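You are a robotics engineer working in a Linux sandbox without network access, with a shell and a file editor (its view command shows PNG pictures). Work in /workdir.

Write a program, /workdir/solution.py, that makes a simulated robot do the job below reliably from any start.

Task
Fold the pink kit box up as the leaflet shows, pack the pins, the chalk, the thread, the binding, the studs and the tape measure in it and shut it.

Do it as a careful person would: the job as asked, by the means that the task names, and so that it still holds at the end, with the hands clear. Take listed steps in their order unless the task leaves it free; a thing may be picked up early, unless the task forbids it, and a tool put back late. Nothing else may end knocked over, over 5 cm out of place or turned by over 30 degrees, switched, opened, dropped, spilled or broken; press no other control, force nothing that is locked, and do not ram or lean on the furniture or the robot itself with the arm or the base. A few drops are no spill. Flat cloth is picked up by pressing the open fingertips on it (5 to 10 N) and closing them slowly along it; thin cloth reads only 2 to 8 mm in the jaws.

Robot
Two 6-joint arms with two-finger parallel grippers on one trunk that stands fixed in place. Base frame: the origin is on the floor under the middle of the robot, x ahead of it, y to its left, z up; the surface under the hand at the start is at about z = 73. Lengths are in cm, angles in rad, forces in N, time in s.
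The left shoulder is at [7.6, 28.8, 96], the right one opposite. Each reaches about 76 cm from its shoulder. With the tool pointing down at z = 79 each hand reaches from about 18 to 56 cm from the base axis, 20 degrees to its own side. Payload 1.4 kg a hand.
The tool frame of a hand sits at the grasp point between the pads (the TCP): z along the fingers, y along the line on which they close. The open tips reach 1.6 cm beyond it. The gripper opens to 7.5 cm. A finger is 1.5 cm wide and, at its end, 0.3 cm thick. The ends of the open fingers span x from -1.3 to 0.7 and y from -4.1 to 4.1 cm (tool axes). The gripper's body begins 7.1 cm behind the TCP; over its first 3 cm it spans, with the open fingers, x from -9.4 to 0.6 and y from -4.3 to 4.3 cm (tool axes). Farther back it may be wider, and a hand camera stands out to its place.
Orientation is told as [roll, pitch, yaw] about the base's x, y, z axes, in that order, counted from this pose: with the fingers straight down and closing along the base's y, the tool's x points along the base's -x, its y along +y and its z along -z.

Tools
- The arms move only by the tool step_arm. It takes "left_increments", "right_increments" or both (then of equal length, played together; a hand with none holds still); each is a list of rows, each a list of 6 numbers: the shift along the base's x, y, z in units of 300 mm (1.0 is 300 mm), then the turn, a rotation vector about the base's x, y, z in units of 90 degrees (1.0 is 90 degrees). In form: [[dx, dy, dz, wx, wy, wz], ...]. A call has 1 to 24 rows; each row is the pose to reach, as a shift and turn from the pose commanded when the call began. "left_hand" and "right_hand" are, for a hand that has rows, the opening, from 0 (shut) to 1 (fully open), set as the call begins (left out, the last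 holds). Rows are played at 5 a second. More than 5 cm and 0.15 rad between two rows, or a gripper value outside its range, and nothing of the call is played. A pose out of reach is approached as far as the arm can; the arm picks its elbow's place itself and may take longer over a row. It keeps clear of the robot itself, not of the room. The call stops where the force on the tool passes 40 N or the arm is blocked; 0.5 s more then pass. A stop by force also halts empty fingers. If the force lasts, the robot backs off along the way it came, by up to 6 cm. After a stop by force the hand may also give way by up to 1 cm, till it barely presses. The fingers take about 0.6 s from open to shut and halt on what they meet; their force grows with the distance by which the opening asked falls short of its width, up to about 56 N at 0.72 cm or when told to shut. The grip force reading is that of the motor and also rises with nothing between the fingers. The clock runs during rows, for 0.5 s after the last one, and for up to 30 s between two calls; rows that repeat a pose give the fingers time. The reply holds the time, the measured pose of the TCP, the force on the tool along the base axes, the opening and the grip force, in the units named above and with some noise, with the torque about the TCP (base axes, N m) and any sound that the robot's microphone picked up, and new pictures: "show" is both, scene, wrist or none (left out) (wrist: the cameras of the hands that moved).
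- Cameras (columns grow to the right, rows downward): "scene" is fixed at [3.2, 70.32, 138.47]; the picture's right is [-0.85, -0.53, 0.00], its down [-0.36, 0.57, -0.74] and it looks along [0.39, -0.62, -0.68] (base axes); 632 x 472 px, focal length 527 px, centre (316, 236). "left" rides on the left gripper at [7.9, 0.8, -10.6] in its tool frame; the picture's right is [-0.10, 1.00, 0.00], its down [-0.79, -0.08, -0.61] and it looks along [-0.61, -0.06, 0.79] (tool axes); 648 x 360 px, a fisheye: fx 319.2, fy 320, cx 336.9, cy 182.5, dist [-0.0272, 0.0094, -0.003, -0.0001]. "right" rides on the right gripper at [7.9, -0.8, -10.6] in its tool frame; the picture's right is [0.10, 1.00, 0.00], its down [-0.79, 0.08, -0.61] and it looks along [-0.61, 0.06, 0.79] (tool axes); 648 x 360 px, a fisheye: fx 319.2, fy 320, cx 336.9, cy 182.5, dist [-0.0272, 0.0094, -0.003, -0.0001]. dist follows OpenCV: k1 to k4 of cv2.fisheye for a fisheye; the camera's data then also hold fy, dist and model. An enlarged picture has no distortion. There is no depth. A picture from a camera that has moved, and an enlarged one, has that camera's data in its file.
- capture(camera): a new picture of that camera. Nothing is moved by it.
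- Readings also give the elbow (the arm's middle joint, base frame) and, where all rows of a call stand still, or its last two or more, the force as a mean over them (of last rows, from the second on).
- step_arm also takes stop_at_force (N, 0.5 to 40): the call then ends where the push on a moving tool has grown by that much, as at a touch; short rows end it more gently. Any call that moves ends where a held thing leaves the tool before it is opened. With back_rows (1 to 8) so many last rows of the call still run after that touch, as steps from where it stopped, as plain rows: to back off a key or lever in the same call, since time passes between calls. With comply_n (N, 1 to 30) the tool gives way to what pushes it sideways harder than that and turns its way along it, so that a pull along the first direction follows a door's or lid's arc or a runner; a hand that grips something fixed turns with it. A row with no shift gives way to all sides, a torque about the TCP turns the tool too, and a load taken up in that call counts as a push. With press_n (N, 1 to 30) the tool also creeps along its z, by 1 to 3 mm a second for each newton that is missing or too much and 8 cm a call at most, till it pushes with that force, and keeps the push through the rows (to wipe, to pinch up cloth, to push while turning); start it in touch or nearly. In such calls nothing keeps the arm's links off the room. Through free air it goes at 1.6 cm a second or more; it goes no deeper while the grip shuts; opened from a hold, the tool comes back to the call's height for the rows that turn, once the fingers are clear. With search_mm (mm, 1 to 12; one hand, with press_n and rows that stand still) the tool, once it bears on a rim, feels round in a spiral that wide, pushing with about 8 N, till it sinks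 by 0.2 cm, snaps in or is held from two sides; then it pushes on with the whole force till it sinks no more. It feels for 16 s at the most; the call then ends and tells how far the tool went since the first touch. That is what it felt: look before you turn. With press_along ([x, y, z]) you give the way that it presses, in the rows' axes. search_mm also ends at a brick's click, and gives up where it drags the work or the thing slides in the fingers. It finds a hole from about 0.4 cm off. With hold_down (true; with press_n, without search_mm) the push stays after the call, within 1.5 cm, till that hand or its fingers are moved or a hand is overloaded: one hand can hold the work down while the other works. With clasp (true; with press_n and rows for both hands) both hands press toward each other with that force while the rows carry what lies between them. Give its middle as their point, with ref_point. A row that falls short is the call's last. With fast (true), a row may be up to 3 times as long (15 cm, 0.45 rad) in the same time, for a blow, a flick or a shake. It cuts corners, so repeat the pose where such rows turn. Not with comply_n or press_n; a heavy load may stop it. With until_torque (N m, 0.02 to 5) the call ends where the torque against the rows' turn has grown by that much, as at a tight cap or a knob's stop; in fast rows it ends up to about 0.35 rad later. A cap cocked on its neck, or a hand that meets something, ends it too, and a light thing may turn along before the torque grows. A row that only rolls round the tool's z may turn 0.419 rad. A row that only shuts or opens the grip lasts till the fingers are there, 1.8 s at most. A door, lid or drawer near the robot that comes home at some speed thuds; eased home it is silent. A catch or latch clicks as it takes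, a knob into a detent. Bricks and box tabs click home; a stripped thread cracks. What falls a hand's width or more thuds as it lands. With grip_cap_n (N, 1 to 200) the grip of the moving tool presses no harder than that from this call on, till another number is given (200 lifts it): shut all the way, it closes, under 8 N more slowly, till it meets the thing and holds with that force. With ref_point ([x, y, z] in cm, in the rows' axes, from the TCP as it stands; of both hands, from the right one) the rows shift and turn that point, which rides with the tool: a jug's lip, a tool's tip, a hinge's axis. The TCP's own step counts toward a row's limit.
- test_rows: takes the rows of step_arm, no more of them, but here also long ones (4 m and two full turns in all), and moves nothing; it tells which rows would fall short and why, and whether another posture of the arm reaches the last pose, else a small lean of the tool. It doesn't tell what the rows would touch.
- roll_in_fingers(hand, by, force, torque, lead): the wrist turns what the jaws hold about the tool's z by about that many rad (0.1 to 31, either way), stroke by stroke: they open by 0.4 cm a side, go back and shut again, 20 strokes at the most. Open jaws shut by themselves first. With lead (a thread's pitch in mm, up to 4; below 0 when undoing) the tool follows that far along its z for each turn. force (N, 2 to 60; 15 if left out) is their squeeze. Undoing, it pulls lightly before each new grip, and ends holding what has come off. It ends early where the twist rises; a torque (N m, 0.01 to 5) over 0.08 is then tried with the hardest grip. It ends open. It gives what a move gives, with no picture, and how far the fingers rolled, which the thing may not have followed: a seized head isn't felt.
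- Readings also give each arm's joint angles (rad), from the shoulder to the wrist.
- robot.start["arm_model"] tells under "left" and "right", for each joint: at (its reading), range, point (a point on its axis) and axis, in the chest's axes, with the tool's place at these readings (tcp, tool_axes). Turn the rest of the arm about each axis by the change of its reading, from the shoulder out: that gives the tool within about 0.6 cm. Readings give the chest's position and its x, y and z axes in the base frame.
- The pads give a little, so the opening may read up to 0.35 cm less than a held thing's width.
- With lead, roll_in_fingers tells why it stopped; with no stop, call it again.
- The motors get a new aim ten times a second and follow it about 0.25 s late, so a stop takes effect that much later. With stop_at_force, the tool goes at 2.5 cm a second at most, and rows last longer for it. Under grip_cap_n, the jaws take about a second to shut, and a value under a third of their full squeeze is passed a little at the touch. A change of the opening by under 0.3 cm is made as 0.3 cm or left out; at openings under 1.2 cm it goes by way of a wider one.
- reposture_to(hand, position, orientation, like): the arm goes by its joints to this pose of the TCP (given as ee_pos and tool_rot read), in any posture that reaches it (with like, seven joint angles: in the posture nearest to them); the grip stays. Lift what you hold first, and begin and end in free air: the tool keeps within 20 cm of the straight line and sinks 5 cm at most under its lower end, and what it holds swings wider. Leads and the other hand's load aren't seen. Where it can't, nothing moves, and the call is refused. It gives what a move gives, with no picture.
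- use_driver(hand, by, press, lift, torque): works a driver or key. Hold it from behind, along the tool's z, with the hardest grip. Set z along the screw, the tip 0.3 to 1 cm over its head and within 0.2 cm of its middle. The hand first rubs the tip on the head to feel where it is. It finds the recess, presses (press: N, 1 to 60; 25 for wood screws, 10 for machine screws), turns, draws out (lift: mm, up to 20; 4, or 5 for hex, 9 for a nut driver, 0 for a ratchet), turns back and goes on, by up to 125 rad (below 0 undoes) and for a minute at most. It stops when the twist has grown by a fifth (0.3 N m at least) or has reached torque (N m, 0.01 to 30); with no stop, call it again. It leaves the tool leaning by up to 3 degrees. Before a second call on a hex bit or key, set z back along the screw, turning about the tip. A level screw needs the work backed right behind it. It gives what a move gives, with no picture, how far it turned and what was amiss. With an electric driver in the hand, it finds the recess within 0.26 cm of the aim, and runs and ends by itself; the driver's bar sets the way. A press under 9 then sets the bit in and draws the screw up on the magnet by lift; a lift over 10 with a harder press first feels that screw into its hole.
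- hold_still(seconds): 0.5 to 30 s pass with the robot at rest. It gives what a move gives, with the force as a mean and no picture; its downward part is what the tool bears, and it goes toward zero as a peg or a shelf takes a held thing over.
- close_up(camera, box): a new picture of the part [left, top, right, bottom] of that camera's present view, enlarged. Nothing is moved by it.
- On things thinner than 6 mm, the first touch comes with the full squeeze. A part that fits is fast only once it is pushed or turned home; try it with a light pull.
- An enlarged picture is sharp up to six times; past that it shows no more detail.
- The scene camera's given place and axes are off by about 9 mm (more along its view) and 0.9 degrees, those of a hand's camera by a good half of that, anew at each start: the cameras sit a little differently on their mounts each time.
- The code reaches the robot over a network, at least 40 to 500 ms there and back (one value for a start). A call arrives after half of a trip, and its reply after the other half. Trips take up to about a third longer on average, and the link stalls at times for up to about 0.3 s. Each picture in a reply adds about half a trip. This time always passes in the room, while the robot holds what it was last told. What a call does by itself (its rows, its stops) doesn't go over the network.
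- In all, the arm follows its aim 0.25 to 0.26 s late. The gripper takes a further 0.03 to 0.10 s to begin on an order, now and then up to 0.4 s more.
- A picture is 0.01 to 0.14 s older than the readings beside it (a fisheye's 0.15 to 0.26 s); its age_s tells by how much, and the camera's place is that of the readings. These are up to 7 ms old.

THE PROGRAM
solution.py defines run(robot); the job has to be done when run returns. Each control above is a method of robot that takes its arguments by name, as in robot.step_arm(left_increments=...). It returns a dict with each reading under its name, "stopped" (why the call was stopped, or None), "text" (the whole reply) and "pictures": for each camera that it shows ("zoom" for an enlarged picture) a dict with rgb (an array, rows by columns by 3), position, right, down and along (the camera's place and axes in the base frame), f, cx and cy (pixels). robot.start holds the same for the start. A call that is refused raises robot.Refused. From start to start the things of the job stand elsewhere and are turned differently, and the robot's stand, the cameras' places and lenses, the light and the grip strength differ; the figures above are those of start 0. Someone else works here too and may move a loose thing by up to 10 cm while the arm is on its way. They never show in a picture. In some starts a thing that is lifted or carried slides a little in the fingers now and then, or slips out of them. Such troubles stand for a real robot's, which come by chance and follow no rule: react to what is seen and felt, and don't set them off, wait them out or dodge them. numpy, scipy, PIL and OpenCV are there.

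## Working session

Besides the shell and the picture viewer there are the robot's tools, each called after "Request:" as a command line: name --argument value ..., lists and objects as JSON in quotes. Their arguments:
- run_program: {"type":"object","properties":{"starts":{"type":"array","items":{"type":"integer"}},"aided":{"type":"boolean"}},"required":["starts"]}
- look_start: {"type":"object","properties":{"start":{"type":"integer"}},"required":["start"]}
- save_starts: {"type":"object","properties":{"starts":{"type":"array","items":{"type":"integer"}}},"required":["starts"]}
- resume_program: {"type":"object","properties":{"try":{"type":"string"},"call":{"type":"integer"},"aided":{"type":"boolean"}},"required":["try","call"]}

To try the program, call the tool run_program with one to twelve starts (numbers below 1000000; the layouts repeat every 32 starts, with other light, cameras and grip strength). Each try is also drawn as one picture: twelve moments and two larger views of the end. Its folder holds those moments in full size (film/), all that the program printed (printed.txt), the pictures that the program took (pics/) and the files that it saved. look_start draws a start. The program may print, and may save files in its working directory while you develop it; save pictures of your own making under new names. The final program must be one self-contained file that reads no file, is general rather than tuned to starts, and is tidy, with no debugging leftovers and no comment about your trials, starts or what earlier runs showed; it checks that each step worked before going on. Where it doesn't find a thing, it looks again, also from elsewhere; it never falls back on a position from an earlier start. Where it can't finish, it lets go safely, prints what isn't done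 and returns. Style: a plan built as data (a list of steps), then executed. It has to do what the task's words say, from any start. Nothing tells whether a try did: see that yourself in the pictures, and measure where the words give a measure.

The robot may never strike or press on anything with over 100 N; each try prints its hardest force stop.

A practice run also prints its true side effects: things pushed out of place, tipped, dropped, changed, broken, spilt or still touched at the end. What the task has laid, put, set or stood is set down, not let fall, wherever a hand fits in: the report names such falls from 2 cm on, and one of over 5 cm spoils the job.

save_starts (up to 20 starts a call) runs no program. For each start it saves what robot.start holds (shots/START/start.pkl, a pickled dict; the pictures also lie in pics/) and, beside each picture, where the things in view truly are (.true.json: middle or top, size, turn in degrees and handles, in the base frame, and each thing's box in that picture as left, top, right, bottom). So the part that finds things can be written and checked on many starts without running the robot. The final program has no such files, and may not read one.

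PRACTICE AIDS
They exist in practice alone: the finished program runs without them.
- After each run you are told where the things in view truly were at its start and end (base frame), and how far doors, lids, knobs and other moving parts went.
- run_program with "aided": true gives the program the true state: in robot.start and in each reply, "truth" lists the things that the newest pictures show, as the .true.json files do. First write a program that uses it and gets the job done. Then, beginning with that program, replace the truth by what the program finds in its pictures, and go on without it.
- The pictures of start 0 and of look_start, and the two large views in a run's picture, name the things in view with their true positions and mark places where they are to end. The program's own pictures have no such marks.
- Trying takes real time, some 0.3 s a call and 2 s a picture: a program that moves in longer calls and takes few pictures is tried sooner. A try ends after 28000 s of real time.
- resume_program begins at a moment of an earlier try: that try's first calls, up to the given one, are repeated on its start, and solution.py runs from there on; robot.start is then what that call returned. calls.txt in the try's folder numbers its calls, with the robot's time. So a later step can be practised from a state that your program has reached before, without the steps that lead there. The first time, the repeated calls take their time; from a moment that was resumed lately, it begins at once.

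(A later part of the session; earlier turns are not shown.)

```bash
cd /workdir/src; cat g_site.py
```

```text
# ---------------------------------------------------------------- hands on the card

@dataclass(frozen=True)
class Section:
    """An upright plane across a crease, in the box's frame: u runs outward from the origin, v up from the table.

    The jaws close within this plane, the camera is on one side of it, and the tool may be pitched out of it.
    """
    origin: tuple
    outward: tuple
    facing: int = 1
    pitch: float = 0

    @classmethod
    def across(cls, crease, facing, pitch=0, along=0.0):
        """At a crease of the flat blank, shifted along it toward the camera's side."""
        panel = BLANK[crease]
        return cls(tuple(panel.hinge + along * facing * np.array(panel.outward)[::-1] * (-1, 1)), panel.outward, facing, pitch)

    def vector(self, uv):
        return np.array((*self.outward, 0.0)) * uv[0] + UP * uv[1]

    def tip(self, uv, tilt, off=0.0, force=(0, 0), bearing=None):
        """The wrist tilted outward, and at uv the point between the fingertips, or that off cm farther out.

        The force acts there too, unless bearing says how far out it does.
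        """
        axes = axes_of(self.vector(-polar(90 - tilt)), self.facing * np.cross(UP, self.vector((1, 0)))) @ rot(Y, self.pitch)
        place = (*self.origin, 0) + self.vector(uv - off * polar(-tilt)) - TIP * axes[:, 2]
        outer = axes[:, 1] @ self.vector(polar(-tilt))
        return Aim(pose(place, axes), self.vector(force), np.array([0, outer * (off if bearing is None else bearing), TIP]))

    def grip(self, angle, radius, press=0):
        """Holding by its faces a flap that stands at this angle, and pressing its crease onto the table."""
        aim = self.tip((0, CARD / 2) + radius * polar(angle), 90 - angle, force=(0, -press))
        return replace(aim, point=((*self.origin, 0) - aim.pose[:3, 3]) @ aim.pose[:3, :3])


def stacked(aims):
    return np.array([aim.pose for aim in aims])


@dataclass(frozen=True)
class Grasp:
    """The left hand taking a flap of this length, at rest at this angle, by its faces."""
    section: Section
    length: float
    rest: float

    @property
    def tilt(self):
        return float(np.clip(66 - self.rest, 0, 40))

    @property
    def overlap(self):
        lowest = 0.45 + 0.75 * abs(np.sin(np.radians(self.section.pitch)))
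        return min(2.2, (self.length * polar(self.rest)[1] - lowest) / polar(self.tilt)[0])

    @property
    def radius(self):
        return self.length - self.overlap - 0.3 * min(1, abs(90 - self.tilt - self.rest) / 28)

    def scoop(self, out, width=3.3):
        """The outer finger reaching under the flap's edge, so far out from it."""
        tip = self.length * polar(self.rest) - self.overlap * polar(90 - self.tilt) + (0.15 + out, 0)
        return self.section.tip(tip, self.tilt, width / 2)

    def at(self, angle, press=0):
        return self.section.grip(angle, self.radius, press)

    def above(self):
        return self.scoop(1.1).backed(6)

    def aims(self):
        return [self.above(), self.scoop(1.1), self.at(90 - self.tilt, 4)]

    def take(self, rig):
        """From above, close the jaws on the flap."""
        rig.follow('left', [self.scoop(1.1).backed(3)], pace=1.5, width=3.3, free=True)
        rig.follow('left', [self.scoop(1.1), self.scoop(0.1)], pace=0.7)
        rig.follow('left', [self.scoop(0.1, 1.5)], width=1.5, cap=40)
        rig.follow('left', [self.at(90 - self.tilt)], pace=0.6, width=0, rest=4)
        if not 0.05 < rig.width('left') < 0.7:
            raise Trouble('the flap is not between the jaws')

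    def swing(self, rig, start, end):
        rig.follow('left', [self.at(angle, 5) for angle in np.linspace(start, end, int(abs(end - start) / 6) + 2)])

    def let_go(self, rig, angle, rest):
        """Open as far as the flap springs back from this angle, and draw off it."""
        rig.follow('left', [self.at(angle)], pace=0.8)
        rig.grip('left', max(3, 2 * self.length * abs(polar(angle - rest)[1]) + 1.2), rest=3)
        rig.follow('left', [self.at(angle).backed(6)], pace=2, rest=2)


PITCHES = 0, 10, -10, 20, -20, 30, -30


# ---------------------------------------------------------------- where to work

EASY, FIT = 2.0, 0.7
LIFTED = 17


@dataclass(frozen=True)
class Way:
    """A way to do a step: its choice, the aims in the box's frame that the hands must reach, and its drawback.

    With points to hold, the right hand presses the box down at one of them, in a stance found for the purpose.
    """
    choice: object
    left: list = ()
    right: list = ()
    drawback: float = 0
    hold: list = ()
    stance: Aim = None


class Site(Rig):
    """The rig, with the means to judge where the box should lie and to bring it there."""

    def __init__(self, robot):
        super().__init__(robot)
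        self.refused = []

    def ease(self, hand, aim):
        """How comfortably an arm takes up each of a stack of aims; below 0 it cannot."""
        errors = self.belief.x[SLOT[hand]]

        def gap_as_read(q):
            return trunk_gap(hand, twisted(chain(hand, q)[0], np.r_[-errors[10:13], 0, 0, 0]))

        q = joints(hand, aim.pose) - errors[:6]
        ease = 10 * joint_room(q)
        near = ease > 0
        aim = replace(aim, pose=aim.pose[near], force=np.broadcast_to(aim.force, (len(near), 3))[near])
        limits = [ease[near], gap_as_read(q[near]) - 0.8, self.room.gap(balls(hand, aim.pose), BALLS[:, 3]) + 1]
        if aim.force.any():
            q = aim.command(hand)
            lean = norm((chain(hand, q)[0] - aim.pose)[:, :3, 3])
            limits += [10 * joint_room(q - errors[:6]) + 0.7, gap_as_read(q - errors[:6]) - 0.3, MAX_LEAN + 0.4 - lean]
        ease[near] = np.min(limits, 0)
        return ease

    def rate(self, way, frames, bar=0):
        """The least ease along a way, for the box lying at each of the frames; exact only where above the bar."""
        rating = np.full(len(frames), EASY)
        if len(way.hold):
            rating = np.minimum(rating, (68 - norm((carried(frames, way.hold) - SHOULDER['right'])[..., :2]).min(-1)) / 4)
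        for hand in HANDS:
            for aim in getattr(way, hand)[::-1]:
                alive = rating > bar
                if alive.any():
                    rating[alive] = np.minimum(rating[alive], self.ease(hand, aim.within(frames[alive])))
        return rating

    def rate_best(self, ways, frames):
        """For each of the frames, the rating of the best of these ways, less its drawback; 0 if none will do."""
        best = np.zeros(len(frames))
        for way in ways:
            best = np.maximum(best, (1 - way.drawback) * self.rate(way, frames, best / (1 - way.drawback)))
        return best

    def find_stance(self, way, angles, frame):
        """How well the right hand can hold the box down clear of the card and the left arm, and the aim for it."""
        which, swing, tilt, roll = np.array(list(product(range(len(way.hold)), range(-60, 61, 20), range(10, 60, 9),
                                                         range(-120, 121, 30)))).T
        tips = carried(frame, way.hold)[which]
        ahead = tips - SHOULDER['right']
        ahead = np.c_[polar(np.degrees(np.arctan2(ahead[:, 1], ahead[:, 0])) + swing), 0 * swing]
        axes = axes_of(ahead * polar(tilt)[:, 1:] - UP * polar(tilt)[:, :1], -ahead) @ rot(UP, roll[:, None])
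        aim = Aim(pose(tips - TIP * axes[..., 2], axes), -14 * UP)
        rating = np.minimum(self.ease('right', aim), self.ease('right', aim.shifted(8 * UP)))
        for refused in self.refused:
            rating[norm(balls('right', aim.pose) - balls('right', refused)).max(-1) < 5] = 0
        alive = np.flatnonzero(rating > 0)
        poses = np.linalg.inv(frame) @ aim.pose
        rating[alive] = np.minimum(rating[alive], 1.3 * (body_gap(poses[alive], angles, 0) - 0.5))
        for left in way.left:
            alive = np.flatnonzero(rating > 0)
            pressing = chain('right', replace(aim, pose=aim.pose[alive]).command('right'))[0]
            gaps = arms_gap('right', np.array([aim.pose[alive], pressing]), frame @ left.pose).min(0)
            rating[alive] = np.minimum(rating[alive], (gaps - 1.5) / 2)
        best = np.argmax(np.minimum(rating, 1.3) - tilt / 200 - 0.03 * which)
        return rating[best], Aim(poses[best])

    def choose(self, ways, frame):
        """The best of these ways for the box lying there, and its rating."""
        rated = [((1 - way.drawback) * self.rate(way, frame[None])[0], way) for way in ways]
        best = 0, None
        for rating, way in sorted(rated, key=lambda pair: -pair[0])[:3]:
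            if rating > best[0] and len(way.hold):
                ease, stance = self.find_stance(way, self.belief.angles, frame)
                rating, way = min(rating, ease), replace(way, stance=stance)
            if rating > best[0]:
                best = rating, way
        return best

    def leeway(self, frames):
        """For the box at each of the frames: its gap to the surroundings, or its want of support."""
        rim = rim_points(fold(self.belief.angles))
        hull = cv2.convexHull(rim[:, :2].astype(np.float32))[:, 0]
        points = carried(frames, np.r_[rim[::20], np.c_[hull, 0 * hull[:, 0]]])
        gap = np.minimum(lookup(np.minimum(self.room.to_board, self.room.to_tall), points), norm(points[..., :2]) - 14).min(-1)
        floor = carried(frames, [(0, 0, 0), *[(*corner, 0) for corner in BLANK['floor'].outline]])
        support = lookup(self.room.to_edge, floor) - (7, -3, -3, -3, -3)
        return np.minimum(gap, support.min(-1))

    def approach(self, hand, aim, width, way):
        """Fly to an aim over the box and look from there; follow the box if it has moved."""
        for _ in range(3):
            self.make_room(hand, aim)
            self.fly(hand, aim.within(self.frame).pose, width, floor=3)
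            shift = self.look(hand)
            if shift > 1 and self.rate(way, self.frame[None])[0] <= 0:
                raise Trouble('the box has moved out of reach')
            if shift < 2:
                return
        raise Trouble('the box does not lie still')

    def hold_down(self, way, force):
        """Press the box onto the table with the right hand's shut fingers."""
        self.park('left')
        self.approach('right', way.stance.shifted(8 * UP), 0, way)
        self.follow('right', [way.stance.shifted(3 * UP), way.stance.shifted(1.8 * UP)], pace=1.8, free=True)
        self.follow('right', [way.stance, replace(way.stance, force=-force * UP)], pace=0.5)

    def rehearse(self, way):
        """Ask the robot whether the left arm can go this way beside the right one."""
        aims = [replace(aim, pose=self.belief.read_tool('left', aim.pose)) for aim in (aim.within(self.frame) for aim in way.left)]
        commands = np.array([chain('left', aim.command('left'))[0] for aim in aims])
        if 'other arm' in self.call('test_rows', left_increments=as_rows(self.arms['left'].command, commands))['text']:
            self.refused.append(self.tool('right'))
            raise Trouble('the arms would meet')

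    def lift_holder(self, way):
        self.follow('right', [way.stance, way.stance.shifted(8 * UP)], pace=2)

    def make_room(self, hand, aim):
        """Park the other arm, unless it is at work."""
        if not self.arms[OTHER[hand]].aim.force.any():
            self.park(OTHER[hand])

    def handles(self):
        """The ways to move the box: by a side that stands up, or else by the fingertips pressed on its floor."""
        angles, ways = self.belief.angles, []
        for side, facing, pitch in product(('left side', 'right side'), (1, -1), PITCHES):
            grasp = Grasp(Section.across(side, facing, pitch, 1), WALL, angles[side])
            if grasp.rest > LIFTED and body_gap(grasp.at(90).pose, angles, CARD, [side]) > 0.6:
                ways.append(Way((side, grasp), [grasp.at(90).backed(6), grasp.at(90)], drawback=abs(pitch) / 100))
        if max(angles['left side'], angles['right side']) < 45:
            for y, turn in product((-5, 5), range(0, 360, 90)):
                drag = Section((0, y), tuple(polar(turn))).tip((0, CARD), 0, force=(0, -9))
                ways.append(Way(None, [drag.shifted(7 * UP), drag], drawback=0.5))
        return ways

    def routes(self, handles):
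        """A grid of free spots, and the cheapest route to each: nodes count the spots unheld, then held by each handle."""
        here = self.belief.spot
        offsets = np.stack(np.meshgrid(np.arange(-40, 41, 2), np.arange(-60, 61, 2), np.arange(-180, 180, 6), indexing='ij'), -1)
        spots, away = here + offsets, norm(offsets * (1, 1, 0.4))
        inside = (away == 0) | (spots[..., 0] > 18) & (norm(spots[..., :2] - SHOULDER['left'][:2]) < 66)
        leeway = np.full(inside.shape, -np.inf)
        leeway[inside] = self.leeway(lying(spots[inside]))
        free = leeway > np.minimum(1.0, leeway[away == 0] - 0.8 + 0.15 * away)
        index = np.where(free, np.cumsum(free).reshape(free.shape) - 1, -1)
        spots, leeway, frames, count, start = spots[free], leeway[free], lying(spots[free]), free.sum(), index[away == 0][0]

        moves = [m for m in product((-1, 0, 1), repeat=3) if m > (0, 0, 0)]
        padded = np.pad(np.pad(index, ((1, 1), (1, 1), (0, 0)), constant_values=-1), ((0, 0), (0, 0), (1, 1)), 'wrap')
        pairs = [np.c_[np.arange(count), np.roll(padded, np.negative(m), (0, 1, 2))[1:-1, 1:-1, 1:-1][free],
                       np.full(count, round(10 * norm(np.array(m) * (2, 2, 1.5))))] for m in moves]
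        a, b, length = np.concatenate([pair[pair[:, 1] >= 0] for pair in pairs]).T
        links = []
        for layer, way in enumerate(handles, 1):
            ease = self.rate(way, frames)
            strain = 1 + 2 * way.drawback + 2 * np.maximum(0, 2.5 - leeway) + np.maximum(0, 1.5 - ease)
            ok = (ease[a] > 0.4) & (ease[b] > 0.4) & (bool(way.choice) | (spots[a, 2] == spots[b, 2]))
            stops = np.flatnonzero(ease > 0.4)
            takes = stops[self.rate(Way(None, way.choice[1].aims() if way.choice else []), frames[stops]) > 0.25]
            held, effort = layer * count, length[ok] / 40 * (strain[a[ok]] + strain[b[ok]])
            links += [(a[ok] + held, b[ok] + held, effort), (b[ok] + held, a[ok] + held, effort),
                      (takes, takes + held, np.full(len(takes), 60.0 if way.choice else 120.0)), (stops + held, stops, np.ones(len(stops)))]
        a, b, effort = map(np.concatenate, zip(*links))
        graph = sparse.coo_matrix((effort, (a, b)), ((len(handles) + 1) * count,) * 2).tocsr()
        cost, came = dijkstra(graph, indices=start, return_predecessors=True)
        return spots, cost[:count] + 8 * np.maximum(0, 3 - leeway), came

    def best_spot(self, spots, cost, steps):
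        """Which spot suits the first of these steps, and as many of the next as may be, for the least effort."""
        frames, angles = lying(spots), self.belief.angles
        ways, alive = steps[0].ways(self, angles), np.flatnonzero(np.isfinite(cost))
        worth = np.full(len(spots), -np.inf)
        worth[alive] = -cost[alive]
        for k, step in enumerate(steps[:6]):
            rating = self.rate_best(step.ways(self, angles), frames[alive])
            worth[alive] += np.interp(rating, (0, FIT, EASY), (0, 70, 90)) if k else np.interp(rating, (0, FIT, EASY), (-600, 0, 90))
            worth[alive[rating <= 0]] -= 0 if k else np.inf
            alive, angles = alive[rating > 0.5 * FIT], {**angles, **step.outcome}
        best = -np.inf, None
        for _ in range(25):
            spot = worth.argmax()
            if worth[spot] <= best[0]:
                break
            shortfall = self.rate_best(ways, frames[[spot]])[0] - self.choose(ways, frames[spot])[0]
            if shortfall < self.rate_best(ways, frames[[spot]])[0] and worth[spot] - 150 * shortfall > best[0]:
                best = worth[spot] - 150 * shortfall, spot
            worth[norm(np.c_[spots[:, :2] - spots[spot, :2], wrap(spots[:, 2] - spots[spot, 2]) / 3]) < 5] = -np.inf
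        if best[1] is None:
            raise Trouble('there is no place at which both hands can do it')
        return best[1]

    def first_leg(self, steps):
        """The handle and the spots for the first part of the way to a better place, or nothing if there is none."""
        handles = self.handles()
        spots, cost, came = self.routes(handles)
        nodes = [self.best_spot(spots, cost, steps)]
        while came[nodes[-1]] >= 0:
            nodes.append(came[nodes[-1]])
        layers, places = np.divmod(nodes[-2::-1], len(spots))
        if len(layers):
            path = spots[places[:layers.argmin()]]
            path[:, 2] = np.unwrap(path[:, 2], period=360)
            path[1:-1] = (path[:-2] + path[1:-1] + path[2:]) / 3
            return handles[layers[0] - 1], path

    def slide(self, handle, path):
        """Slide the box over the table through these spots."""
        self.park('right')
        planned = self.belief.spot.copy()
        side, grasp = handle.choice or (None, None)
        self.approach('left', grasp.above() if grasp else handle.left[0], 3.3 if grasp else 6, handle)
        shift = self.belief.spot - planned
        if norm(shift * (1, 1, 0.3)) > 2:
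            return
        frames = lying(path + np.linspace(1, 0, len(path))[:, None] * shift)
        if grasp:
            grasp = replace(grasp, rest=self.belief.angles[side])
            grasp.take(self)
            grasp.swing(self, 90 - grasp.tilt, 90)
            self.move('left', [grasp.at(90, 0.5).within(T) for T in frames], pace=2)
            self.belief.expect_spot(path[-1])
            self.belief.expect({side: max(grasp.rest, 50)}, 4)
            grasp.let_go(self, 90, self.belief.angles[side])
        else:
            above, drag = handle.left
            self.follow('left', [drag.shifted(1.2 * UP), drag.shifted(0), drag], pace=0.5)
            pulls = 4 * unit(np.diff(frames[:, :3, 3], axis=0))
            self.move('left', [replace(drag.within(T), force=drag.force + pull) for T, pull in zip(frames[1:], pulls)], pace=1, rest=2)
            self.belief.expect_spot(path[-1], 2)
            self.follow('left', [drag.shifted(0), above], pace=1.5)
        self.look('left', 'scene')

    def prepare(self, steps):
        """Bring the box to where the first of these steps can be done, and return the way to do it."""
        for _ in range(7):
            rating, way = self.choose(steps[0].ways(self, self.belief.angles), self.frame)
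            leg = rating < FIT and self.first_leg(steps)
            if not leg:
                break
            self.slide(*leg)
        if way is None:
            raise Trouble('the box does not lie where it can be worked on')
        return way
```

```bash
cd /workdir/src; cat j_lid.py i_pack.py z_dev.py
```

```text
# ---------------------------------------------------------------- shutting the lid

def lid_point(total, along=LID):
    """A point on the lid, as (y, z) of the box, when lid and back wall share this angle as they do of themselves."""
    return (HALF_WIDTH, CARD / 2) + WALL * polar(np.interp(total, (0, 60, 105), (0, 48, 90))) + along * polar(total)


def lid_angles(total):
    wall = float(np.interp(total, (0, 60, 105), (0, 48, 90)))
    return {'back wall': wall, 'lid': total - wall}


def behind(facing, x=0):
    return Section((x, 0), (0, 1), facing)


def before(facing, x=0):
    return Section((x, 0), (0, -1), facing)


@dataclass(frozen=True)
class CreaseLid:
    """Lift the lid by its flap, then push it upright from behind, while the other hand presses on what is packed."""
    tries = 3
    outcome = {'back wall': 50, 'lid': 15}

    def __str__(self):
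        return 'raising the back wall'

    def done(self, rig):
        return rise(rig.belief.angles, 'lid') >= 55

    @staticmethod
    def lifting(section, grasp, total):
        flap = total + grasp.rest + 4
        return section.tip(lid_point(total) + grasp.radius * polar(flap), 90 - flap)

    @staticmethod
    def pushing(section, total, back=0.0):
        """The flank of the shut fingers against the lid's edge, their tips well behind the lid."""
        tilt = np.interp(total, (16, 40, 100, 180), (15, 25, 35, 10))
        flank, depth = max(total, 109 - tilt), np.interp(total, (16, 25, 85, 120), (4.5, 5.7, 3.4, 4))
        return section.tip(lid_point(total) - depth * polar(flank) + (0.4 + back) * polar(flank - 90), tilt)

    def ways(self, rig, angles):
        ways = []
        for facing in (1, -1):
            section, grasp = behind(facing), Grasp(Section.across('lid flap', facing), FLAP, angles['lid flap'])
            aims = [self.pushing(section, 20, 1.5), self.pushing(section, 120), self.lifting(section, grasp, 66)]
            press = before(-facing, THINGS['studs'].slot[0]).tip((-THINGS['studs'].slot[1], 2.1), 28, force=(0, -10))
            ways.append(Way((section, grasp), grasp.aims() + aims, [press.shifted(7 * UP), press], stance=press.shifted(0)))
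        return ways

    def perform(self, rig, way):
        section, grasp = way.choice
        rig.hold_down(way, 10)
        if rise(rig.belief.angles, 'lid') < 16:
            self.lift(rig, way)
        total = rise(rig.belief.angles, 'lid')
        if total < 16:
            raise Trouble('the lid has not come up')
        start = self.pushing(section, total, 1.5)
        rig.fly('left', start.shifted(9 * UP + 2 * Y).within(rig.frame).pose, 0)
        rig.follow('left', [start.shifted(3 * UP + Y), start], pace=2, free=True)
        rig.follow('left', [self.pushing(section, angle) for angle in np.linspace(total, 120, 24)], pace=1)
        rig.wait(12)
        rig.follow('left', [self.pushing(section, angle) for angle in np.linspace(120, 62, 10)] + [self.pushing(section, 62, 3)], pace=2)
        rig.lift_holder(way)
        rig.belief.expect(self.outcome, 8)
        rig.look('right', 'scene', doubts=[lid_angles(total)])

    def lift(self, rig, way):
        section, grasp = way.choice
        rig.approach('left', grasp.above(), 3.3, way)
        grasp = replace(grasp, rest=rig.belief.angles['lid flap'])
        grasp.take(rig)
        rig.follow('left', [self.lifting(section, grasp, total) for total in np.linspace(0, 66, 12)])
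        rig.wait(15)
        rig.follow('left', [self.lifting(section, grasp, total) for total in np.linspace(66, 30, 6)])
        rig.grip('left', 3)
        rig.follow('left', [self.lifting(section, grasp, 30).backed(6)], pace=2, rest=2)
        rig.belief.expect(lid_angles(28))
        rig.look('left', 'scene', doubts=[lid_angles(0)])


@dataclass(frozen=True)
class Shut:
    """The left hand brings the lid over; the right straddles its front edge, bends the flap in and presses it home."""
    tries = 4
    outcome = {}
    # The lid's and the flap's angle, and how far down the flap the outer fingertip is.
    TUCK = (66, 50, 3.5), (66, 64, 3.2), (66, 78, 2.7), (66, 92, 2.3), (67, 105, 2.1), (73, 104, 2.1), (79, 103, 2.1)

    def __str__(self):
        return 'shutting the lid'

    def done(self, rig):
        return rise(rig.belief.angles, 'lid') > 172

    @staticmethod
    def keeping(section, total, force=0):
        """The open jaws with one tip on the lid and the other behind the back wall."""
        tip = lid_point(total, 6.3) + 0.4 * polar(total - 90)
        tilt = min(52, np.degrees(np.arccos(min(1, (8.55 - tip[0]) / JAWS)))) if total > 120 else 52
        return section.tip(tip, tilt, -JAWS / 2, force * polar(total + 90))

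    @staticmethod
    def on_lid(lid, back=2.5):
        return (-8.3, 4.95) + (LID - back) * polar(90 - lid) + CARD / 2 * polar(180 - lid)

    def pressing(self, section, lid, tilt, width, force=0):
        return section.tip(self.on_lid(lid), tilt, -width / 2, force * polar(-lid))

    def straddling(self, section, lid, flap, radius):
        """One fingertip on the lid and the other on the flap: the aim and the opening."""
        tip = self.on_lid(lid, 0) - CARD / 2 * polar(180 - lid) + radius * polar(90 - lid - flap) + CARD / 2 * polar(180 - lid - flap)
        across = tip - self.on_lid(lid)
        force = max(0, flap - 57) * 0.1 / radius * polar(-lid - flap)
        return section.tip(tip, -np.degrees(np.arctan2(across[1], across[0])), norm(across) / 2, force), norm(across)

    def ways(self, rig, angles):
        ways = []
        for facing in (1, -1):
            back, front = behind(facing), before(-facing, facing)
            left = [self.keeping(back, 50).backed(12), self.keeping(back, 50), self.keeping(back, 110, 4), self.keeping(back, 153, 4)]
            right = [front.tip((10.3, 9), 50), front.tip((8.5, 3.9), 50), self.pressing(front, 54, 15, JAWS).shifted(3 * UP),
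                     self.straddling(front, *self.TUCK[4])[0], self.pressing(front, 91, 0, 5, 7)]
            ways.append(Way((back, front), left, right))
        return ways

    def perform(self, rig, way):
        back, front = way.choice
        rig.approach('right', way.right[0], 0, way)
        rig.follow('right', [front.tip((10.3, 3.9), 50)], pace=2, free=True)
        rig.follow('right', [front.tip((8.5, 3.9), 50)], pace=0.7)
        total = min(rise(rig.belief.angles, 'lid') - 6, 90)
        rig.fly('left', self.keeping(back, total).backed(12).within(rig.frame).pose, JAWS)
        rig.follow('left', [self.keeping(back, total)], pace=1.5)
        rig.follow('left', [self.keeping(back, angle, np.interp(angle, (65, 100), (0, 4))) for angle in np.linspace(total, 153, 24)])
        rig.follow('right', [front.tip((12.3, 5), 50), front.tip((16.3, 14), 30)], pace=2, width=JAWS)
        above = self.pressing(front, 54, 15, JAWS)
        rig.follow('right', [above.shifted(3 * UP - 6 * Y), above.shifted(3 * UP)], free=True)
        rig.belief.expect({'back wall': 90, 'lid': 55})
        rig.look('right', 'scene')
        rig.follow('right', [above] + [self.pressing(front, *stage) for stage in np.linspace((54, 15, JAWS, 0), (66, 10, JAWS, 2), 4)], pace=1.5)
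        for stage in self.TUCK:
            aim, width = self.straddling(front, *stage)
            rig.follow('right', [aim], pace=0.5, width=width, cap=200, free=stage[0] < 70)
            rig.move('left', [], free=stage[0] < 70)
        rig.follow('right', [self.pressing(front, 79, 5, width, 1)], pace=0.5)
        rig.follow('right', [self.pressing(front, lid, 0, width + 2, force) for lid, force in ((80, 3), (84, 3), (88, 3), (91, 3), (91, 7))],
                   pace=0.6, width=width + 2, rest=3)
        rig.wait(8)
        rig.follow('left', [self.keeping(back, 153).shifted(Y + 2 * UP), self.keeping(back, 153).shifted(4 * Y + 8 * UP)], pace=1.5)
        rig.follow('right', [self.pressing(front, 91, 0, width + 2), self.pressing(front, 91, 0, width + 2).shifted(9 * UP)], pace=1.5)
        rig.wait(5)
        rig.belief.expect({'back wall': 89, 'lid': 92, 'lid flap': 86}, 4)
        rig.look('right', 'scene', doubts=[{'back wall': 55, 'lid': 48, 'lid flap': 60}, {'back wall': 85, 'lid': 65, 'lid flap': 60}])


# ---------------------------------------------------------------- packing

def jaws_around(spot, foot, pitch, turn=0, cant=0):
    """The jaws across the narrow side of a thing: pitched about the line they close on, and canted across it."""
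    level = axes_of(-UP, np.array([*polar(spot[2] + turn), 0]))
    axes = level @ rot(X, cant) @ rot(Y, pitch)
    tip = np.array([*spot[:2], foot + 0.6 + 0.006 * abs(pitch) + 0.025 * abs(cant)]) + 0.7 * level[:, 0]
    return Aim(pose(tip - TIP * axes[:, 2], axes))


@dataclass(frozen=True)
class Pack:
    """Pick a thing up and set it down at its place in the box."""
    name: str
    tries = 6
    outcome = {}
    CARRY = 6.2

    def __str__(self):
        return f'packing the {self.name}'

    def done(self, rig):
        return self.name in rig.packed

    def pick(self, rig, hold):
        spot, foot = rig.things[self.name]
        return jaws_around(spot, TABLE + foot, *hold)

    def pick_ease(self, rig, hand, aim):
        """How well a hand reaches an aim at the thing, clear of the table, the box and the other things."""
        poses = stacked([aim, aim.shifted(self.CARRY * UP)])
        ease = min(10 * joint_room(joints(hand, poses) - rig.belief.x[SLOT[hand][:6]]).min(), trunk_gap(hand, poses).min() - 0.8)
        if ease <= 0:
            return ease
        skin = gripper_skin(6.6)
        lowest = (carried(aim.pose, skin[:, :3])[:, 2] - skin[:, 3]).min() - TABLE - rig.things[self.name][1] - 1.9
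        tall = (lookup(rig.room.to_tall, balls(hand, aim.pose)) - BALLS[:, 3]).min() + 1
        return min(ease, 3 * lowest, tall)

    def ways(self, rig, angles):
        thing, ways = THINGS[self.name], []
        for hand, pitch in product(HANDS[::-1], (0, 10, -12, -24, -34)):
            holds = product([pitch], range(0, 360, 30 if thing.round else 180), (0, 7, -7, 13, -13))
            ease, hold = max((min(self.pick_ease(rig, hand, self.pick(rig, hold)), 1.5) - abs(hold[2]) / 15, hold) for hold in holds)
            for yaw in (90, -90):
                put = jaws_around((*thing.slot, yaw), CARD + 0.1, pitch)
                if ease > 0.1 and body_gap(put.pose, angles, thing.size[1] + 0.9) > 0.1:
                    drawback = min(0.6, abs(pitch) / 100 + 0.3 * (1.5 - ease))
                    ways.append(Way((hand, hold), **{hand: [put.shifted(self.CARRY * UP), put]}, drawback=drawback))
        return ways

    def perform(self, rig, way):
        (hand, hold), thing = way.choice, THINGS[self.name]
        above, put = getattr(way, hand)
        rig.park(OTHER[hand])
        for _ in range(3):
            rig.fly(hand, self.pick(rig, hold).shifted(self.CARRY * UP).pose, min(JAWS, thing.size[1] + 2.6), floor=3)
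            shift = rig.locate(self.name, hand)
            if self.pick_ease(rig, hand, self.pick(rig, hold)) <= 0:
                raise Trouble(f'the {self.name} lay elsewhere')
            if shift < 2:
                break
        pick = self.pick(rig, hold)
        rig.move(hand, [pick.shifted(2.5 * UP)], pace=2, free=True)
        rig.move(hand, [pick], pace=1)
        rig.grip(hand, 0, cap=22, rest=6)
        if abs(rig.width(hand) + 0.15 - thing.size[1]) > 0.8:
            rig.grip(hand, min(JAWS, max(rig.width(hand), thing.size[1]) + 2))
            raise Trouble(f'the jaws did not close on the {self.name}')
        rig.carry(hand, self.name, [pick.shifted(self.CARRY * UP)], above, put)
        rig.look(hand)
        rig.locate(self.name, hand, 0.6)


# ================================================================ development overlay
import pickle, time, base64, zlib
np.set_printoptions(precision=1, suppress=True, linewidth=200)
TRUTH, SEEN, LOG = {}, {}, []
DEV = dict(verbose=1, resume=None, stop=None, zoom=())
_call, _see, _mended = Rig.call, Rig.see, Fit.mended
def short(n): return ''.join(w[0] for w in n.split())
def dev_call(self, name, **kw):
    r = _call(self, name, **kw)
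    for t in r.get('truth', []):
        n = t['name'].replace('pink kit box ', '').replace('lid wing', 'wing'); TRUTH[n] = t; SEEN[n] = self.reply['time']
    if 'click' in r['text'] or 'thud' in r['text']: note(self, [l for l in r['text'].split('\n') if 'click' in l or 'thud' in l])
    if name == 'step_arm' and (r['stopped'] or 'short' in r['text']): note(self, 'STOP', r['stopped'], [l[:150] for l in r['text'].split('\n') if 'short' in l])
    return r
def note(rig, *a): print(f"{rig.reply['time']:.0f}", *a, file=open('detail.txt', 'a'))
def dev_mended(self, shots):
    f = _mended(self, shots); DEV['fit'] = f"{f.share:.2f}" + ('' if f is self else ' MENDED') + ''.join(f' !{short(n)}{a:.0f}/{s:.0f}' for n, a, s in zip(PANELS, f.agree, f.shown) if s > 10 and a < .5 * s); return f
Fit.mended = dev_mended
def status(rig):
    t = TRUTH.get('pink kit box'); s = rig.belief.spot; o = f'({s[0]:.0f},{s[1]:.0f},{wrap(s[2]):.0f})'
    if t:
        e = s - [*t['centre'][:2], t['yaw']]; e[2] = wrap(e[2]); o += f' e{e}' + (f" tilt{t['tilt']}" if t['tilt'] else '')
    for n, a in rig.belief.angles.items():
        v = TRUTH.get(n, {}).get('now', np.nan); fresh = SEEN.get(n, -9) > rig.reply['time'] - 3
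        if fresh and abs(a - v) > 6 or abs(a - rig.told.get(n, 0)) > 3.5 or (fresh and abs(v - rig.told.get(n + '!', 0)) > 3.5):
            o += f" {short(n)}={a:.0f}/{v:.0f}{'' if fresh else '?'}"; rig.told[n] = a
            if fresh: rig.told[n + '!'] = v
    return o
def dev_see(self, shots, doubts=()):
    b = self.belief.copy()
    try: return _see(self, shots, doubts)
    finally:
        note(self, 'see', ''.join(s.view.camera[0] for s in shots), DEV.get('fit'), status(self))
        LOG.append((self.reply['time'], b, [(replace(s.view, rgb=cv2.imencode('.png', s.view.rgb)[1]), s.tool, np.packbits(s.hidden)) for s in shots], doubts, self.belief.copy(), dict(TRUTH), dict(SEEN)))
        pickle.dump([(t, (b.x, b.P), [(v.__dict__, tl, h) for v, tl, h in s], d, (a.x, a.P), T, S) for t, b, s, d, a, T, S in LOG[-1:]][0], open('looks.pkl', 'ab')); LOG.clear()
Rig.call, Rig.see, Rig.told = dev_call, dev_see, {}
def peek(rig, tag, *hands, cams=('scene', 'left', 'right')):
    for c in cams: rig.call('capture', camera=c)
    t = TRUTH.get('pink kit box', {})
    note(rig, ' *', tag, np.round((np.linalg.inv(rig.frame) @ [*t['centre'], 1])[:2], 1), t.get('yaw'), t.get('tilt') or '', ' '.join(f"{short(n)}={v['now']:.0f}" for n, v in TRUTH.items() if 'now' in v and SEEN[n] > rig.reply['time'] - 1.5 and any(k in n for k in DEV.get('only', ('',)))),
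         *[f"{h[0]}: F{(rig.frame[:3, :3].T @ rig.reply[h + '_wrist_force']).round().astype(int)} w{rig.width(h)} off{(np.linalg.inv(rig.frame)[:3, :3] @ (read_pose(rig.reply, h) - rig.arms[h].aim.pose)[:3, 3])}" for h in hands])
def zoom(rig, name, size=34):
    p = View.of('scene', rig.call('capture', camera='scene')['pictures']['scene']); P = rig.frame[:3, 3] + 4 * UP
    u, v = p.project(P); w = min(315, p.focal[0] * size / 2 / norm(P - p.origin)); h = min(235, w * .75); u, v = np.clip(u, w, 632 - w), np.clip(v, h, 472 - h)
    cv2.imwrite(f"z{rig.reply['time']:05.0f}_{name}.png", rig.call('close_up', camera='scene', box=[int(u - w), int(v - h), int(u + w), int(v + h)])['pictures']['zoom']['rgb'][..., ::-1])
def save(rig, at, plan):
    rig.wait(.5)
    d = dict(at=at, first=plan[0].crease.split()[0], belief=(rig.belief.x, rig.belief.P), room=rig.room.__dict__, things=rig.things, packed=rig.packed, truth=TRUTH, time=rig.reply['time'],
             arms={h: {**a.__dict__, 'aim': a.aim.__dict__} for h, a in rig.arms.items()})
    pickle.dump(d, open(f"state_{at:02d}_{rig.reply['time']:06.1f}.pkl", 'wb'))
class Stop(BaseException): pass
_prepare, _slide, _execute, _survey, _plan = Site.prepare, Site.slide, execute, Bench.survey, best_plan
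def dev_prepare(self, steps):
    at = self.plan.index(steps[0])
    if DEV['stop'] is not None and at >= DEV['stop']: save(self, at, self.plan); raise Stop
    save(self, at, self.plan); t = self.reply['time']; way = _prepare(self, steps); c = way.choice
    if self.reply['time'] > t: save(self, at, self.plan)
    c = c[0] if isinstance(c, tuple) and isinstance(c[0], Section) else c; c = getattr(c, 'section', c); c = (np.round(c.origin, 1).tolist(), c.facing, c.pitch) if isinstance(c, Section) else c if len(str(c)) < 50 else ''
    note(self, '==', at, steps[0], c, f'{self.rate(way, self.frame[None])[0]:.1f}'); return way
def dev_slide(self, handle, path):
    note(self, 'slide', handle.choice and (handle.choice[0], handle.choice[1].section.pitch), path[0], path[-1]); _slide(self, handle, path)
def dev_execute(rig, plan):
    rig.plan = plan; return _execute(rig, plan, DEV['resume']['at'] if DEV['resume'] else 0)
Site.prepare, Site.slide, execute = dev_prepare, dev_slide, dev_execute
def dev_survey(rig):
    d = DEV['resume']
    if not d: _survey(rig); note(rig, 'things', {n: (round(float(norm(s[:2] - TRUTH[n]['centre'][:2])), 1) if n in TRUTH else s) for n, (s, f) in rig.things.items()}); return
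    rig.belief = Belief(*d['belief']); rig.room = Room.__new__(Room); rig.room.__dict__.update(d['room']); rig.things, rig.packed = d['things'], d['packed'] or {}; TRUTH.update(d['truth']); SEEN.update(dict.fromkeys(TRUTH, -9))
    for h, a in d['arms'].items(): rig.arms[h].__dict__.update(a, aim=Aim(**a['aim']))
    rig.told.update(rig.belief.angles); rig.told.update({n + '!': a for n, a in rig.belief.angles.items()})
def best_plan(rig):
    d = DEV['resume']; return make_plan(d['first'], OTHER[d['first']]) if d else _plan(rig)
Bench.survey = dev_survey
_run, _print = run, print
def print(*a, **k):
    _print(*a, **k)
    if 'file' not in k: _print(*a, file=open('detail.txt', 'a'))
def run(robot):
    try: _run(robot)
    except Stop: print('stopped')
    print('cpu', round(time.process_time()))
_move, _wait = Rig.move, Rig.wait
def traced(rig): return getattr(rig, 'tracing', False)
def dev_move(self, hand, aims, **kw):
    try:
        _move(self, hand, aims, **kw); off = (read_pose(self.reply, hand) - self.arms[hand].aim.pose)[:3, 3]
        if kw.get('free'): print(hand[0], round(self.reply['time']), *off.round(2), *np.degrees(self.arms[hand].trim).round(2), *joints(hand, self.arms[hand].aim.pose).round(2), file=open('free.txt', 'a'))
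    finally:
        if traced(self):
            import inspect; f = [x for x in inspect.stack()[1:] if x.function not in ('follow', 'grip', 'move')][0]
            if f.function not in ('fly',):
                peek(self, f"{f.function[:4]}:{f.lineno}", *DEV.get('hands', [hand]), cams=DEV.get('cams', ('scene', hand)))
                if DEV.get('zooms') and hand in DEV.get('zoomhand', HANDS): zoom(self, f'{f.lineno}', DEV['zooms'])
def dev_wait(self, s):
    _wait(self, s)
    if traced(self) and s > 1: peek(self, f'wait{s}', 'left', cams=DEV.get('cams', ('scene', 'left')))
Rig.move, Rig.wait = dev_move, dev_wait
_prep2 = Site.prepare
def dev_prepare2(self, steps):
    self.tracing = False
    if DEV.get('once') and self.__dict__.setdefault('begun', []).count(steps[0]) >= DEV['once']: save(self, self.plan.index(steps[0]), self.plan); raise Stop
    way = _prep2(self, steps); self.__dict__.setdefault('begun', []).append(steps[0]); self.tracing = self.plan.index(steps[0]) in DEV.get('trace', ()); return way
Site.prepare = dev_prepare2
_spot = Bench.spot_thing
def dev_spot(self, name, views, miss, *a):
    ok = _spot(self, name, views, miss, *a)
    if hasattr(self, 'plan'):
        t = TRUTH.get(name); s = self.things.get(name, [0 * UP])[0]; fits = [round(f[0], 2) for v in views for f in find_thing(v, THINGS[name], self.foot_at)]
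        note(self, ' thing', name, ok, np.array(fits).round(2).tolist(), t and np.r_[s[:2] - t['centre'][:2], wrap(2 * (s[2] - t['yaw'])) / 2 * (not THINGS[name].round)], t and t['tilt'] or '', self.packed.get(name, ''))
    return ok
Bench.spot_thing = dev_spot
```

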